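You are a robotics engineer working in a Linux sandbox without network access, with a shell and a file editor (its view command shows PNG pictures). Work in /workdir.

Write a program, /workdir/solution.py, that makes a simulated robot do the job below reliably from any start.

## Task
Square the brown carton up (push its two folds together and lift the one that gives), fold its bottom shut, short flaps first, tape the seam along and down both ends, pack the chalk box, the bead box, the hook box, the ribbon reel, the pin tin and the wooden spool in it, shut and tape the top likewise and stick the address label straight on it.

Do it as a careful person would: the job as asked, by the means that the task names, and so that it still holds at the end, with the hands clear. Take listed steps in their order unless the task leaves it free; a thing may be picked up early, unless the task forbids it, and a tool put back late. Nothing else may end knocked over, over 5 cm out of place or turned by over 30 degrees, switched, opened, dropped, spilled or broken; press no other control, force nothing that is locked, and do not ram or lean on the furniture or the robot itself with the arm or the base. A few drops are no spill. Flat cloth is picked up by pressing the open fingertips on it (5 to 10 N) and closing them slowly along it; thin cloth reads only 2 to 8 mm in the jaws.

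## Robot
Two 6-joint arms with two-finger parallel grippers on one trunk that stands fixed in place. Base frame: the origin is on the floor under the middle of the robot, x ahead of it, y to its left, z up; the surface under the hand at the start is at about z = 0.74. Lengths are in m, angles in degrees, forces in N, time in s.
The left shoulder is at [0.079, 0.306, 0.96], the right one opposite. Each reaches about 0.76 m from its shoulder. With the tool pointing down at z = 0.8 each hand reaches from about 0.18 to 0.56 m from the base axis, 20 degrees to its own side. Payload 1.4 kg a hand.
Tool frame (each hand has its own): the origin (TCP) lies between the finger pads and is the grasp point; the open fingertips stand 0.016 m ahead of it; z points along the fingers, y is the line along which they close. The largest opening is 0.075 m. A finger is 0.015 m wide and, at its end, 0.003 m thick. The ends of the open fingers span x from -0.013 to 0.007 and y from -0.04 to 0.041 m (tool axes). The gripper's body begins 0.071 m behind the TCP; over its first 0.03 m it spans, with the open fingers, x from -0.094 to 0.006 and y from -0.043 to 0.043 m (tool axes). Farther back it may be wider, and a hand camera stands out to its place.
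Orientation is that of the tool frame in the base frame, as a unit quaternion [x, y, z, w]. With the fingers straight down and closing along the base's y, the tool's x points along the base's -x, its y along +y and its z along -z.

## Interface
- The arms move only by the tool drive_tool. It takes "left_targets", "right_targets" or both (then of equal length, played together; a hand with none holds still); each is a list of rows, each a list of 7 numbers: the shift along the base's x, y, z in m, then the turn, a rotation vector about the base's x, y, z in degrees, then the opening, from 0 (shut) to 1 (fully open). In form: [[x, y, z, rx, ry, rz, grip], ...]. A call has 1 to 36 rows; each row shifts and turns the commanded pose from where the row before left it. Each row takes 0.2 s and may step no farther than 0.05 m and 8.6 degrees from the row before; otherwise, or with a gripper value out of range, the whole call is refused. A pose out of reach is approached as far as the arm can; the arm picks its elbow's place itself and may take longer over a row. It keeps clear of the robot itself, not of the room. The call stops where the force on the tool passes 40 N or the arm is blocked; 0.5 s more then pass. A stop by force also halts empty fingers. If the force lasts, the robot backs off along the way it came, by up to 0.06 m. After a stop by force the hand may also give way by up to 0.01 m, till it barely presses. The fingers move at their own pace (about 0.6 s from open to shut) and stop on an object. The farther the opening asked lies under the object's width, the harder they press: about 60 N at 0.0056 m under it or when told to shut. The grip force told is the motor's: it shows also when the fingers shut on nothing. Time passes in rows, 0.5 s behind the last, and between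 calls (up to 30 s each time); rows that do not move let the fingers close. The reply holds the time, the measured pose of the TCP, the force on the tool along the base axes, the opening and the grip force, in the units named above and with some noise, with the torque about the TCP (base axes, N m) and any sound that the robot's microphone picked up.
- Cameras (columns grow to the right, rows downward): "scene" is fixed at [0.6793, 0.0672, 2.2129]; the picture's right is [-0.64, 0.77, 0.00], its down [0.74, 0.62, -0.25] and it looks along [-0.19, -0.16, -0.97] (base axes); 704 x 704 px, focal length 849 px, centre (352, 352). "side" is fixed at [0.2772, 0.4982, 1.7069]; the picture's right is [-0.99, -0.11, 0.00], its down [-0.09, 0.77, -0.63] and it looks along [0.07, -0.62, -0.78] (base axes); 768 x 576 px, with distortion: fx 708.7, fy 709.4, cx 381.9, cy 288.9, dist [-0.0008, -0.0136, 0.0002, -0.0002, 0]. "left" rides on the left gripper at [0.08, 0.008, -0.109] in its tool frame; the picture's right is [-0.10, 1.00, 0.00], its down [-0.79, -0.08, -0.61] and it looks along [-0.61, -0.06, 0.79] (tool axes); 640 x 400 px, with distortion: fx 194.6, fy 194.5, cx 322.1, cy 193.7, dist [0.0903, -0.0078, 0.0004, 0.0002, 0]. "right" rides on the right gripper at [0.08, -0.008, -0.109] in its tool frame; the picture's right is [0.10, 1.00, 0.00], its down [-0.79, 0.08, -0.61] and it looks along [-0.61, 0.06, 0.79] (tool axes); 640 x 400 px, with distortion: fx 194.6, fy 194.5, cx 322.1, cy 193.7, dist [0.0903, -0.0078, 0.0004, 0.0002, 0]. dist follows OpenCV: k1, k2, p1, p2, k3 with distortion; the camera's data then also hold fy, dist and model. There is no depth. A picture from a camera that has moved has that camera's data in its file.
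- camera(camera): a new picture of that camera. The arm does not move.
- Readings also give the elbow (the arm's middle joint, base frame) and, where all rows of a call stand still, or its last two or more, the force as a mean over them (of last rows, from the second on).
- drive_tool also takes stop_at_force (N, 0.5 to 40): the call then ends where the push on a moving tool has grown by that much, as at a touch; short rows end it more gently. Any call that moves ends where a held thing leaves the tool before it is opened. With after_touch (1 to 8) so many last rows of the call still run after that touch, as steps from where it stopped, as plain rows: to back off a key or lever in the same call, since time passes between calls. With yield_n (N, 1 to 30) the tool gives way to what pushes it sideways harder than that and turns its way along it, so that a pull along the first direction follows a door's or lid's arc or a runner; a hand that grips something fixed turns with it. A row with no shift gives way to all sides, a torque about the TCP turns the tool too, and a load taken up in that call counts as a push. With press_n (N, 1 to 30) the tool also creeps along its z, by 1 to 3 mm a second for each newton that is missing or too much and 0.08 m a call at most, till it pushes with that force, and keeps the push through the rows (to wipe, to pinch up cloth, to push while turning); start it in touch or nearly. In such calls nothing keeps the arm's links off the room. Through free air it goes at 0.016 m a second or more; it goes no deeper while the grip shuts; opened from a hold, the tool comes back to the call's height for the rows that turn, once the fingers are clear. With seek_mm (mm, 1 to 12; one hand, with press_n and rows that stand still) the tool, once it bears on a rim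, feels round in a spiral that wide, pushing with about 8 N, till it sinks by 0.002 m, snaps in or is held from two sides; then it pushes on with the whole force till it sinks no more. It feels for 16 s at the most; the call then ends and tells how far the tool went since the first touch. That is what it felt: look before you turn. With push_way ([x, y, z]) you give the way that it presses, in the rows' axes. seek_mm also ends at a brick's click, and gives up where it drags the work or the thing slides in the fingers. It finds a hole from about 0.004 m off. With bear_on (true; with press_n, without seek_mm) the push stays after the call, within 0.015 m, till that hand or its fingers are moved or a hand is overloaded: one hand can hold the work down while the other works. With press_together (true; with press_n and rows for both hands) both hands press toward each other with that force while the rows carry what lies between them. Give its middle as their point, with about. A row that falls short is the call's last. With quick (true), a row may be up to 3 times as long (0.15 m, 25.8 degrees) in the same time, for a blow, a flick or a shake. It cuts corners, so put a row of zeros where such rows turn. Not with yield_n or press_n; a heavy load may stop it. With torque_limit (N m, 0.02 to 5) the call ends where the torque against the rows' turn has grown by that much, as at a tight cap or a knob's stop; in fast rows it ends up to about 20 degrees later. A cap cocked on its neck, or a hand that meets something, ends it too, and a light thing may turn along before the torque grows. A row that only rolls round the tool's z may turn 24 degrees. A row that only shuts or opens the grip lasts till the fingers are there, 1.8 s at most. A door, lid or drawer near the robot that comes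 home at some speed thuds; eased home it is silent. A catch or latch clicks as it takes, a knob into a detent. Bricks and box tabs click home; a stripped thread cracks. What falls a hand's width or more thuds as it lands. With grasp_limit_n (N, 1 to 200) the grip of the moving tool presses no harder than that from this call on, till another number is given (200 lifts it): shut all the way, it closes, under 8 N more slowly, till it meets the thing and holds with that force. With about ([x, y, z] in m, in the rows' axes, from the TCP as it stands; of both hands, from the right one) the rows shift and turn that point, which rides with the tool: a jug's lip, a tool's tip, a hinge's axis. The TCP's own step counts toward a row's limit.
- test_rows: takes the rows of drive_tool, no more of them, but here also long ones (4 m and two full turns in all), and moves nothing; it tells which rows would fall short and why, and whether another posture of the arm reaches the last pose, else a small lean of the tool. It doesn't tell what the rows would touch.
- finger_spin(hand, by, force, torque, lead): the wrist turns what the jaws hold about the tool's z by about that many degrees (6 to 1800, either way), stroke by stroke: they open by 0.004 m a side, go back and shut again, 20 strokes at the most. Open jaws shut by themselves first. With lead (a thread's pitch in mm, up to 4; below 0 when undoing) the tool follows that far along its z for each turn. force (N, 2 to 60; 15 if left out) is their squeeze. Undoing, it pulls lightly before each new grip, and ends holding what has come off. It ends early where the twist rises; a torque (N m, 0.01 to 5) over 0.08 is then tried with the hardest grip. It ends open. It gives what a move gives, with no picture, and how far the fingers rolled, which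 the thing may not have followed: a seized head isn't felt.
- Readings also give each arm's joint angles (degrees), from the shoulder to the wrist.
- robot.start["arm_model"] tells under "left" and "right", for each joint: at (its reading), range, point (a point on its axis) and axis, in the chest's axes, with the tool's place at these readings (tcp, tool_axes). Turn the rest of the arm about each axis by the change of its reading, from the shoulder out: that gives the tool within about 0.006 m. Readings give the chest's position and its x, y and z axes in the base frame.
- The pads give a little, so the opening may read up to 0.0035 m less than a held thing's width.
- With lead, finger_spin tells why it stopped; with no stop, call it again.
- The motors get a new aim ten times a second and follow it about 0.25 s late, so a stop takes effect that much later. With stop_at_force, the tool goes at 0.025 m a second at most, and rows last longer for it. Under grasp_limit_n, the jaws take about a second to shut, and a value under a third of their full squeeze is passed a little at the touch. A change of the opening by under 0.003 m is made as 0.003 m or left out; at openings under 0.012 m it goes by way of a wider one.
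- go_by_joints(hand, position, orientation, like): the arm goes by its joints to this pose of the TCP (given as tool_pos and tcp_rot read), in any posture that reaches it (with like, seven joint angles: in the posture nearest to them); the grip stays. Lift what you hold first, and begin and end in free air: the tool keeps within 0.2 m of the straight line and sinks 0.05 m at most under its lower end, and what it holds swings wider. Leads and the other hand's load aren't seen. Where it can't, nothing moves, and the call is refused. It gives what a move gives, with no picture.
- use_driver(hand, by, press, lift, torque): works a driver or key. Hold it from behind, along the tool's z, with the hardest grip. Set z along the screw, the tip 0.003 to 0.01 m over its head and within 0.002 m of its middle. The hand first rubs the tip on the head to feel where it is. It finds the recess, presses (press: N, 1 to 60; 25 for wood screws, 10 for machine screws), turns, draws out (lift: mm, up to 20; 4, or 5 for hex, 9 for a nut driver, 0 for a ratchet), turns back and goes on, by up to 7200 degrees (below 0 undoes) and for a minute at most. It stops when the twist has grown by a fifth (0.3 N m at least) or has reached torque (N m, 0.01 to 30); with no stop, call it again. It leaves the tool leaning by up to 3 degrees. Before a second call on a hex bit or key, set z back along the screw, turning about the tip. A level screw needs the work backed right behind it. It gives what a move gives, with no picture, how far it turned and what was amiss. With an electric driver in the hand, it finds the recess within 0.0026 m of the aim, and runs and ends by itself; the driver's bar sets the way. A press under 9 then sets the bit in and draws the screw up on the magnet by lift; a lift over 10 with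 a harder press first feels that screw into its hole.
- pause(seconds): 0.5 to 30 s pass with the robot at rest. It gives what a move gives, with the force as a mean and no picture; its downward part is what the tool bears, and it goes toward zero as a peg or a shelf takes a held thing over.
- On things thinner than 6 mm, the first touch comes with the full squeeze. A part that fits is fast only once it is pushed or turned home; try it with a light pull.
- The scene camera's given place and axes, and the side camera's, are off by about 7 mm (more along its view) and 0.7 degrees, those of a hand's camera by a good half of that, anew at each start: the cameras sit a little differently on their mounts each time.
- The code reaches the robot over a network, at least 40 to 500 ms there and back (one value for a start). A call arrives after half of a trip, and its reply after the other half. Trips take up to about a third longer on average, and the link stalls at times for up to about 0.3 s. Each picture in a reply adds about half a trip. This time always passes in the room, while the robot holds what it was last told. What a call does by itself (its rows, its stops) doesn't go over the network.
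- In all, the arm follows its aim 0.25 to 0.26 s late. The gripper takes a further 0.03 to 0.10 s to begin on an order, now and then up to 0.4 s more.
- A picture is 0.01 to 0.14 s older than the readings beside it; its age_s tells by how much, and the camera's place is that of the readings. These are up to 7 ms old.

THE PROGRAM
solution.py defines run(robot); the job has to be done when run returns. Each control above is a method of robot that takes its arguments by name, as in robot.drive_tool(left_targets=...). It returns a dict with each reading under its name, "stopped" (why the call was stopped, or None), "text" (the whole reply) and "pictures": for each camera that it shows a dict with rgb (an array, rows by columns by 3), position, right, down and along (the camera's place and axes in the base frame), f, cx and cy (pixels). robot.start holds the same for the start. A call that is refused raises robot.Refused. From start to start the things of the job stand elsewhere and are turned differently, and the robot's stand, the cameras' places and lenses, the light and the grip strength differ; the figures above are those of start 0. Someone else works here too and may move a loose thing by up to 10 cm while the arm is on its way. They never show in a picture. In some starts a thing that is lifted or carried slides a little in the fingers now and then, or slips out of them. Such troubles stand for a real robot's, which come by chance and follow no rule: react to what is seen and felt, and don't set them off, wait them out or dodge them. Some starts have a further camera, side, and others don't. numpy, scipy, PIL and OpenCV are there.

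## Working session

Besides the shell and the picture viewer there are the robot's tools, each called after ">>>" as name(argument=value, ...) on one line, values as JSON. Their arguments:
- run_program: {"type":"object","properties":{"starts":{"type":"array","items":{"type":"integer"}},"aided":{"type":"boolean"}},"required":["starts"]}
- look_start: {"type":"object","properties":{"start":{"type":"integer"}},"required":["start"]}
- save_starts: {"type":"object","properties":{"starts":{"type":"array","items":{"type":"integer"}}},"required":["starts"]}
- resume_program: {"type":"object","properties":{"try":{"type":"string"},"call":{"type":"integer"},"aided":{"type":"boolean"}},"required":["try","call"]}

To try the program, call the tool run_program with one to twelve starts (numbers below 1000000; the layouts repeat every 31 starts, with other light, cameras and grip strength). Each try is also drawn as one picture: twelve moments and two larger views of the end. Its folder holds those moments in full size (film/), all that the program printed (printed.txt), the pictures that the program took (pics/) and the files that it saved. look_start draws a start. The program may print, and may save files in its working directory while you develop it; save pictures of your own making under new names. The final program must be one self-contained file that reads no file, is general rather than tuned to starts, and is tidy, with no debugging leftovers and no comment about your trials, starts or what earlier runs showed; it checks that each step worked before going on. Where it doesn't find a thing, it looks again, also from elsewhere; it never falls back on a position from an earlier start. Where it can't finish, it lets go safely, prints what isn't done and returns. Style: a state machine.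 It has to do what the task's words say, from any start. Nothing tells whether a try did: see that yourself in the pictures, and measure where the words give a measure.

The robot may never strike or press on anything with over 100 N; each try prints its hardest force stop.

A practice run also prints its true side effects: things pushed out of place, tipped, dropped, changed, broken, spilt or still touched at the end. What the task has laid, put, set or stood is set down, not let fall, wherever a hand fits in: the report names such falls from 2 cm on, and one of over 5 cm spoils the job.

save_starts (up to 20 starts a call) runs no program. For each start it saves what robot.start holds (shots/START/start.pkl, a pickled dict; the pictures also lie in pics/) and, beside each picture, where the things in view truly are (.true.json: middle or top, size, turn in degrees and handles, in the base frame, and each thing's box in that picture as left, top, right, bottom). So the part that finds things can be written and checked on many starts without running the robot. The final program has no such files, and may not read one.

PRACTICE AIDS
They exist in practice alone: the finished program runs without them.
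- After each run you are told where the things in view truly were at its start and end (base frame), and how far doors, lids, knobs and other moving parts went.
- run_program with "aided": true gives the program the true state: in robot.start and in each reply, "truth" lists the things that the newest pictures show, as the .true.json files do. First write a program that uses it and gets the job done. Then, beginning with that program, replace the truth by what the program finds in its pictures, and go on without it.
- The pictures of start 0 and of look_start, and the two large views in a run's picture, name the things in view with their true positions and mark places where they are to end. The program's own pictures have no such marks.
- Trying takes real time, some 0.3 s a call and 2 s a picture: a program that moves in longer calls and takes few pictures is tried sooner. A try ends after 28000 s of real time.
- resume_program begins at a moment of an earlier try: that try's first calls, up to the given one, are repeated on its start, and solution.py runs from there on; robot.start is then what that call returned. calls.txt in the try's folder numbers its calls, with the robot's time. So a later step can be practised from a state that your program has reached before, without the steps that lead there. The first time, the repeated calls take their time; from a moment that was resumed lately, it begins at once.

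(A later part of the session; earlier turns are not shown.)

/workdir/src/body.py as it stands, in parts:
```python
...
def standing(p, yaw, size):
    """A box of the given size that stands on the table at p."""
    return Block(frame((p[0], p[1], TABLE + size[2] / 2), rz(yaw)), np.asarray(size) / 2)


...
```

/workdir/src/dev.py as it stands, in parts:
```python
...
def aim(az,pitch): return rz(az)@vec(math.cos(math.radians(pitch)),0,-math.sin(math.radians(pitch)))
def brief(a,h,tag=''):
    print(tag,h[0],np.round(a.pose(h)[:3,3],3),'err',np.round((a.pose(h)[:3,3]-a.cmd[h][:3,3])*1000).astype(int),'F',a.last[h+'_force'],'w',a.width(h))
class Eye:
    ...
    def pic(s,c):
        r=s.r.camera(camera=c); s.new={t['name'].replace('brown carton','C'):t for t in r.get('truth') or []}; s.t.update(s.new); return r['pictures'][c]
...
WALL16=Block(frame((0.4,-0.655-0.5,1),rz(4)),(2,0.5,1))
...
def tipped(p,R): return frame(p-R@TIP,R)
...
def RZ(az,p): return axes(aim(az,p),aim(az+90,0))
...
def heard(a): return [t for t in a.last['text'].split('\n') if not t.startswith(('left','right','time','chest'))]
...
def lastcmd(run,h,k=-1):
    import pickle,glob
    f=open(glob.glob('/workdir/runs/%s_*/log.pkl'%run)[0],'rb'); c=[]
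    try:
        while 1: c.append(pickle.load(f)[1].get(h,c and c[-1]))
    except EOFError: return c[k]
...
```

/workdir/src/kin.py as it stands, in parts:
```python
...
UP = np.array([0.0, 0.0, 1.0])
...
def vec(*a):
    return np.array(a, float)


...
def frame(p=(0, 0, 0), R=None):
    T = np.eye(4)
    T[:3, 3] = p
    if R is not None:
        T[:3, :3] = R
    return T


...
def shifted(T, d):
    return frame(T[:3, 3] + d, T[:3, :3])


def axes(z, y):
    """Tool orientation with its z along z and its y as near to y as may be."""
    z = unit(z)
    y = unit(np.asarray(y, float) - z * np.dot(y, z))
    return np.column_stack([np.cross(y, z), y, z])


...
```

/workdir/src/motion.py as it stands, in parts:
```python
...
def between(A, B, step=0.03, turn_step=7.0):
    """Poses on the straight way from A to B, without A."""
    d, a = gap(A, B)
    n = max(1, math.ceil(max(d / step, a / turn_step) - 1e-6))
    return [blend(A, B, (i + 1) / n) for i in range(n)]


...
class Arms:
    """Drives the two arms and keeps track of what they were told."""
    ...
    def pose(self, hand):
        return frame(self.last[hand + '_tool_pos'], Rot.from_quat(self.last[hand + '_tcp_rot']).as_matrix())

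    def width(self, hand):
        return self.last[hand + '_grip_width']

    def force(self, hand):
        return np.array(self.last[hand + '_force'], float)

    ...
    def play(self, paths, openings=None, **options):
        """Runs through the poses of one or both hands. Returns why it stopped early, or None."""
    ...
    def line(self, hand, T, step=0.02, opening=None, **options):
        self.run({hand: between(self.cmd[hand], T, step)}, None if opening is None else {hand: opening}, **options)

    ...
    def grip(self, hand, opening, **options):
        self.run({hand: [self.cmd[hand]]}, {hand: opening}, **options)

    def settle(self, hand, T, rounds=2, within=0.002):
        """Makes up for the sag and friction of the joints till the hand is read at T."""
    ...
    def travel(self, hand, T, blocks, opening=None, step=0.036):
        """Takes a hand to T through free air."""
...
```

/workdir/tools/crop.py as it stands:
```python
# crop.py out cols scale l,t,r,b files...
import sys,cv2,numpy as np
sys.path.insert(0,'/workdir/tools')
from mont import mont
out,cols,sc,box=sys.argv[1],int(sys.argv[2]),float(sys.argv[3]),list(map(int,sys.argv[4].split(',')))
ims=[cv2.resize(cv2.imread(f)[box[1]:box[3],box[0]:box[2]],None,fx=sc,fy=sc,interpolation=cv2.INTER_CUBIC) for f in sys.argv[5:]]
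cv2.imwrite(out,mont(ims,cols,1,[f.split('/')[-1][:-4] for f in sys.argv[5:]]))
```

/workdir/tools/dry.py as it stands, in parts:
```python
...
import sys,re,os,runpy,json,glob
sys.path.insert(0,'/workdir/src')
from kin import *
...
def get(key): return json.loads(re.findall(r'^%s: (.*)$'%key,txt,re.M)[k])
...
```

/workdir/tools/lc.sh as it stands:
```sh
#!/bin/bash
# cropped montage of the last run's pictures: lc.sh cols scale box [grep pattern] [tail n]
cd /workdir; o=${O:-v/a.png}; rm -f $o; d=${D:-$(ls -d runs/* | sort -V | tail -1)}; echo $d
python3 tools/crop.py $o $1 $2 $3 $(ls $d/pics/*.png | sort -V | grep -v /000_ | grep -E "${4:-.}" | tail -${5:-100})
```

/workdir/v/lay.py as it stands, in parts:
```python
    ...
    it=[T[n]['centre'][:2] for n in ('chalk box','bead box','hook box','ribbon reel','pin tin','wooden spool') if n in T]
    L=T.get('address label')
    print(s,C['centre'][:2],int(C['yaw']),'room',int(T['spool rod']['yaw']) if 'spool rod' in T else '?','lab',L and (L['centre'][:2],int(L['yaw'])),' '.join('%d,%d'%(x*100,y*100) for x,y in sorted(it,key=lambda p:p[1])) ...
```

View /workdir/v/a.png

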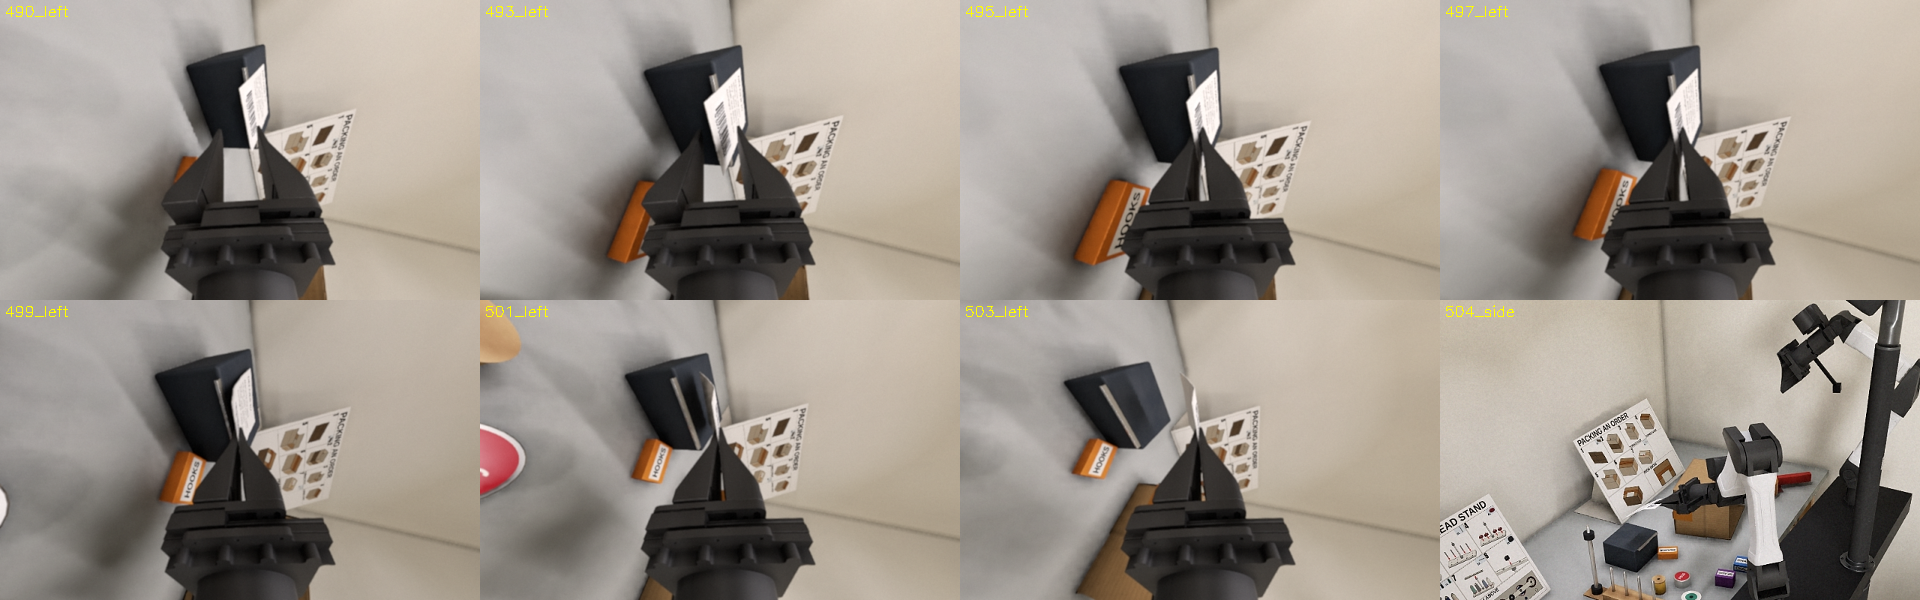

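```bash
cd /workdir; tail -12 runs/070*/calls.txt | head -4; cat > solution.py <<'E'
import sys; sys.path.insert(0,'/workdir/src')
from dev import *
def run(robot):
    a=Arms(robot); eye=Eye(robot); h='right'; a.opening[h]=0; l='left'; a.opening[l]=0
    e=aim(-74,0); f=np.cross(UP,e); c=vec(0.522,-0.153,0.897)
    box=[standing(c-0.037*f,-74,(0.227,0.18,0.157)),standing((0.45,-0.45),40,(0.35,0.15,0.06)),standing((0.4,0.24),0,(0.5,0.5,0.035)),standing((0.62,0.14),0,(0.13,0.12,0.08)),standing((0.54,0.31),0,(0.04,0.04,0.23)),WALL16]
    d=aim(4,0); a.cmd[l]=lastcmd('070',l,-5)
    def rep(cam=l):
        eye.pic(cam); t=eye.new.get('address label',{}); print(np.round(a.pose(l)[:3,3],3),a.force(l),a.width(l),[t.get(k) for k in ('centre','yaw','tilt','foot_top_z')],eye.new.get('label feeder',{}).get('centre'),heard(a))
    def mv(dd,k=l,step=0.005):
        s=a.play({k:between(a.cmd[k],shifted(a.cmd[k],dd),step)})
        if s: print(s)
    for dd in (0.015*UP+0.003*d,0.015*UP+0.003*d,0.015*UP+0.003*d,0.015*UP+0.003*d,0.02*UP,0.12*UP): mv(dd); rep()
    T=frame(c-0.085*e+0.10*UP,axes(aim(-74,12),UP)); a.line(l,T); a.settle(l,T); rep()
    R=RZ(35,55); P=tipped(c+0.0*e+0.06*UP,R)
    a.travel(h,shifted(P,0.06*e),box,0); a.settle(h,shifted(P,0.06*e)); rep(h)
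    for z in (0.04,0.02,0.015,0.01): mv(-z*UP); rep(h)
    a.line(h,P); mv(-0.065*UP,h); brief(a,h); rep(h)
    a.grip(l,0.012); rep(h); mv(-0.04*e); rep(h); mv(-0.04*e+0.03*UP); rep(h)
    mv(0.04*UP,h); rep(h); eye.pic('scene')
E
python3 tools/dry.py 070 5
```

```text
428 749.3 s camera
429 752.2 s drive_tool
430 752.5 s camera
431 754.1 s drive_toolDRY ok 19 calls 39 s
```

>>> resume_program(try="070_start16", call=430, aided=true)

```text
start 16: the program ran to its end; ended at 804 s after 40 calls; force stops 0; side effects: none; picture: runs/071_start16/film.png
truly, at the start (base frame, m): brown carton middle [0.431, -0.122, 0.742], turned -86.0 degrees; chalk box middle [0.266, 0.022, 0.752], turned -166.0 degrees; brown carton inside top [0.387, -0.125, 0.818], turned -86.0 degrees; bead box middle [0.279, 0.111, 0.757], turned 15.0 degrees; hook box middle [0.496, 0.079, 0.75], turned 34.0 degrees; ribbon reel middle [0.31, 0.235, 0.754], turned 18.0 degrees; pin tin middle [0.382, 0.17, 0.753], turned -86.0 degrees; wooden spool middle [0.418, 0.228, 0.76], turned -174.0 degrees; address label middle [0.594, 0.14, 0.815], turned -86.0 degrees; brown carton left bottom flap middle [0.344, -0.093, 0.748], turned to 0.0 degrees (shut 90.0, open 0.0); brown carton front bottom flap middle [0.343, -0.128, 0.742], turned to 0.0 degrees (shut 90.0, open 0.0); spool rod middle [0.377, 0.305, 0.794], turned -86.0 degrees; brown carton left wall middle [0.429, -0.087, 0.748], turned to 2.0 degrees (shut 90.0, open 0.0); brown carton back bottom flap middle [0.353, -0.278, 0.751], turned to 0.0 degrees (shut 90.0, open 0.0); cone holder middle [0.284, 0.294, 0.757], turned -86.0 degrees; spool rod middle [0.418, 0.308, 0.794], turned -86.0 degrees
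truly, at the end (base frame, m): brown carton middle [0.525, -0.154, 0.895], turned -74.0 degrees; chalk box middle [0.266, 0.022, 0.752], turned -166.0 degrees; brown carton inside top [0.568, -0.142, 0.819], turned -74.0 degrees; bead box middle [0.279, 0.111, 0.757], turned 15.0 degrees; hook box middle [0.496, 0.079, 0.75], turned 34.0 degrees; ribbon reel middle [0.31, 0.235, 0.754], turned 18.0 degrees; pin tin middle [0.382, 0.17, 0.753], turned -86.0 degrees; wooden spool middle [0.418, 0.228, 0.76], turned -174.0 degrees; address label middle [0.528, -0.122, 0.897], turned -165.0 degrees; brown carton front top flap middle [0.439, -0.178, 0.895], turned to 0.8 degrees (shut 90.0, open 0.0); brown carton front bottom flap middle [0.574, -0.14, 0.857], turned to 89.9 degrees (shut 90.0, open 0.0); brown carton left wall middle [0.494, -0.046, 0.819], turned to 90.3 degrees (shut 90.0, open 0.0); brown carton left bottom flap middle [0.55, -0.07, 0.818], turned to 89.7 degrees (shut 90.0, open 0.0); brown carton left top flap middle [0.412, -0.069, 0.819], turned to -0.0 degrees (shut 90.0, open 0.0); brown carton right wall middle [0.555, -0.261, 0.818], turned to 90.3 degrees (shut 90.0, open 0.0); brown carton back bottom flap middle [0.575, -0.139, 0.78], turned to 87.7 degrees (shut 90.0, open 0.0)
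truly, parts that move: brown carton left bottom flap turns from 90 (shut) to 0 (open) degrees: 0 at the start, 0 to 89.7 on the way, 89.7 at the end; brown carton front bottom flap turns from 90 (shut) to 0 (open) degrees: 0 at the start, 0 to 90 on the way, 89.9 at the end; brown carton left wall turns from 90 (shut) to 0 (open) degrees: 2 at the start, 2 to 90.4 on the way, 90.3 at the end; brown carton back bottom flap turns from 90 (shut) to 0 (open) degrees: 0 at the start, 0 to 87.8 on the way, 87.7 at the end; brown carton left top flap turns from 90 (shut) to 0 (open) degrees: -0 at the start, -0 to -0 on the way, -0 at the end; brown carton right wall turns from 90 (shut) to 0 (open) degrees: 90.4 at the start, 90.3 to 90.4 on the way, 90.3 at the end; brown carton right top flap turns from 90 (shut) to 0 (open) degrees: 0 at the start, 0 to 0 on the way, 0 at the end; brown carton right bottom flap turns from 90 (shut) to 0 (open) degrees: 89.8 at the start, 89.8 to 89.8 on the way, 89.8 at the end
[0.541 0.136 0.83 ] [ 0.1 -0.2 -6.7] 0.0053 [[0.594, 0.14, 0.817], -86.0, 0, [0.815, 0.82]] [0.62, 0.142, 0.777] []
[0.541 0.134 0.832] [  3.   -1.  -10.4] 0.006 [[0.594, 0.14, 0.818], -86.0, 0, [0.815, 0.821]] [0.62, 0.142, 0.777] []
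[0.541 0.134 0.84 ] [  5.5   0.2 -12.3] 0.0058 [[0.594, 0.141, 0.823], -86.0, 3, [0.816, 0.829]] [0.617, 0.142, 0.781] []
[0.55  0.136 0.879] [ 0.1 -0.2 -1.6] 0.0002 [[0.598, 0.139, 0.845], -89.0, 32, [0.815, 0.875]] [0.617, 0.143, 0.777] []
[0.551 0.136 0.902] [ 0.3 -0.1 -0.8] 0.0002 [[0.598, 0.14, 0.866], -88.0, 33, [0.835, 0.897]] [0.617, 0.143, 0.777] []
[0.551 0.138 1.02 ] [ 0.3  0.4 -1.7] 0.0002 [[0.598, 0.14, 0.985], -88.0, 33, [0.954, 1.015]] [0.617, 0.143, 0.777] []
[ 0.499 -0.072  0.999] [-1.7  1.1  0.5] 0.0002 [[0.524, -0.116, 0.959], -165.0, 31, [0.932, 0.985]] None []
[ 0.499 -0.072  0.999] [-2.1  0.5  0. ] 0.0002 [[0.524, -0.116, 0.959], -165.0, 31, [0.933, 0.985]] None []
[ 0.5   -0.072  0.959] [-0.2 -0.2  0.6] 0.0002 [[0.525, -0.118, 0.921], -165.0, 28, [0.897, 0.945]] None []
[ 0.5   -0.071  0.938] [-0.3 -0.5  1.8] 0.0002 [[0.525, -0.121, 0.911], -165.0, 15, [0.897, 0.925]] None []
[ 0.499 -0.073  0.924] [0.  0.1 1. ] 0.0002 [[0.526, -0.122, 0.904], -165.0, 1, [0.897, 0.911]] None []
[ 0.5   -0.073  0.921] [-0.8  0.4  3.7] 0.0002 [[0.527, -0.124, 0.903], -166.0, 1, [0.898, 0.908]] None []
 r [ 0.516 -0.157  0.918] err [ 1  1 13] F [-6.0, -3.4, 18.6] w 0.0
[ 0.501 -0.073  0.92 ] [ 1.3 -1.1  2.4] 0.0002 [[0.528, -0.123, 0.902], -165.0, 1, [0.897, 0.908]] None []
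[ 0.501 -0.075  0.927] [-0.9  0.2  5.3] 0.0118 [[0.529, -0.123, 0.904], -165.0, 4, [0.897, 0.91]] None []
[ 0.489 -0.036  0.925] [ 1.  -2.4  0.7] 0.012 [[0.529, -0.122, 0.899], -165.0, 2, [0.897, 0.9]] None []
[0.478 0.004 0.943] [ 1.6 -0.9 -0.2] 0.0122 [[0.529, -0.122, 0.898], -165.0, 2, [0.897, 0.9]] None []
[0.478 0.004 0.944] [ 0.4 -0.2 -1.5] 0.0122 [[0.528, -0.122, 0.897], -165.0, 0, [0.897, 0.898]] None []
```

```bash
cd /workdir; head -5 runs/071*/printed.txt; tools/lc.sh 6 0.9 140,0,500,300 'left|right' 17
```

```text
[0.541 0.136 0.83 ] [ 0.1 -0.2 -6.7] 0.0053 [[0.594, 0.14, 0.817], -86.0, 0, [0.815, 0.82]] [0.62, 0.142, 0.777] []
[0.541 0.134 0.832] [  3.   -1.  -10.4] 0.006 [[0.594, 0.14, 0.818], -86.0, 0, [0.815, 0.821]] [0.62, 0.142, 0.777] []
[0.541 0.134 0.84 ] [  5.5   0.2 -12.3] 0.0058 [[0.594, 0.141, 0.823], -86.0, 3, [0.816, 0.829]] [0.617, 0.142, 0.781] []
[0.55  0.136 0.879] [ 0.1 -0.2 -1.6] 0.0002 [[0.598, 0.139, 0.845], -89.0, 32, [0.815, 0.875]] [0.617, 0.143, 0.777] []
[0.551 0.136 0.902] [ 0.3 -0.1 -0.8] 0.0002 [[0.598, 0.14, 0.866], -88.0, 33, [0.835, 0.897]] [0.617, 0.143, 0.777] []
runs/071_start16
```

View /workdir/v/a.png

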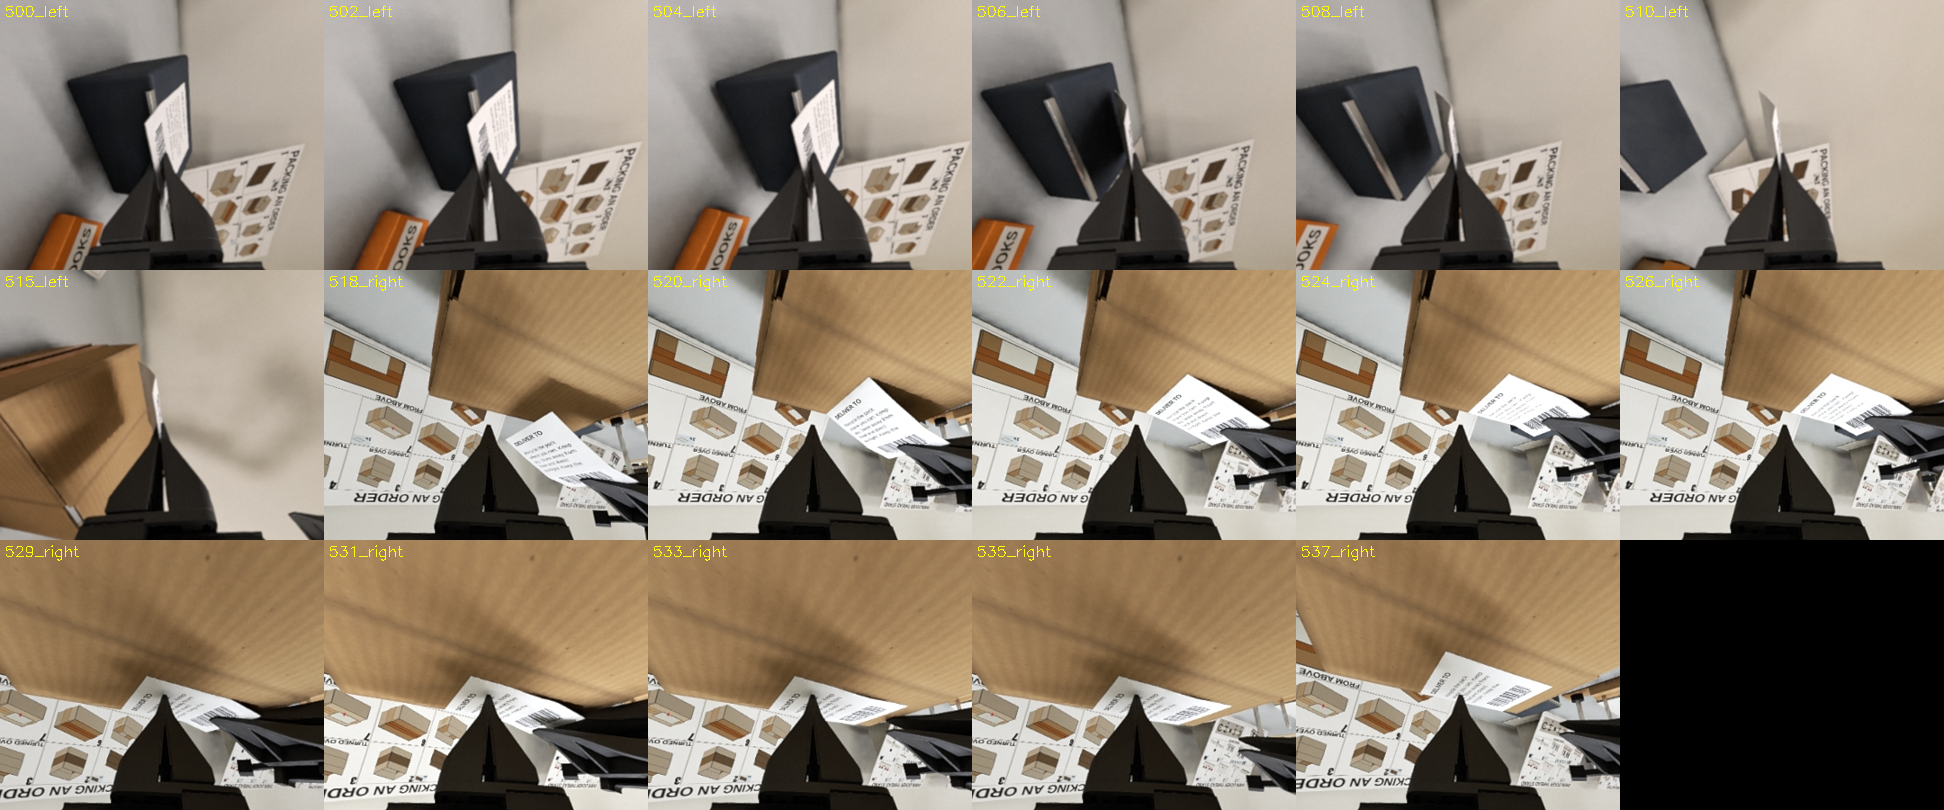

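```bash
cd /workdir && wc -l src/*.py tools/* && ls runs | tail -30
```

```text
   78 src/body.py
  143 src/dev.py
  109 src/dev0.py
  160 src/kin.py
  195 src/motion.py
    7 tools/crop.py
   40 tools/dry.py
    4 tools/last.sh
    4 tools/lc.sh
   13 tools/mont.py
   30 tools/ortho.py
   12 tools/tab.py
  795 total
042_start16
043_start16
044_start16
045_start16
046_start16
047_start16
048_start16
049_start16
050_start16
051_start16
052_start16
053_start16
054_start16
055_start16
056_start16
057_start16
058_start16
059_start16
060_start16
061_start16
062_start16
063_start16
064_start16
065_start16
066_start16
067_start16
068_start16
069_start16
070_start16
071_start16
```

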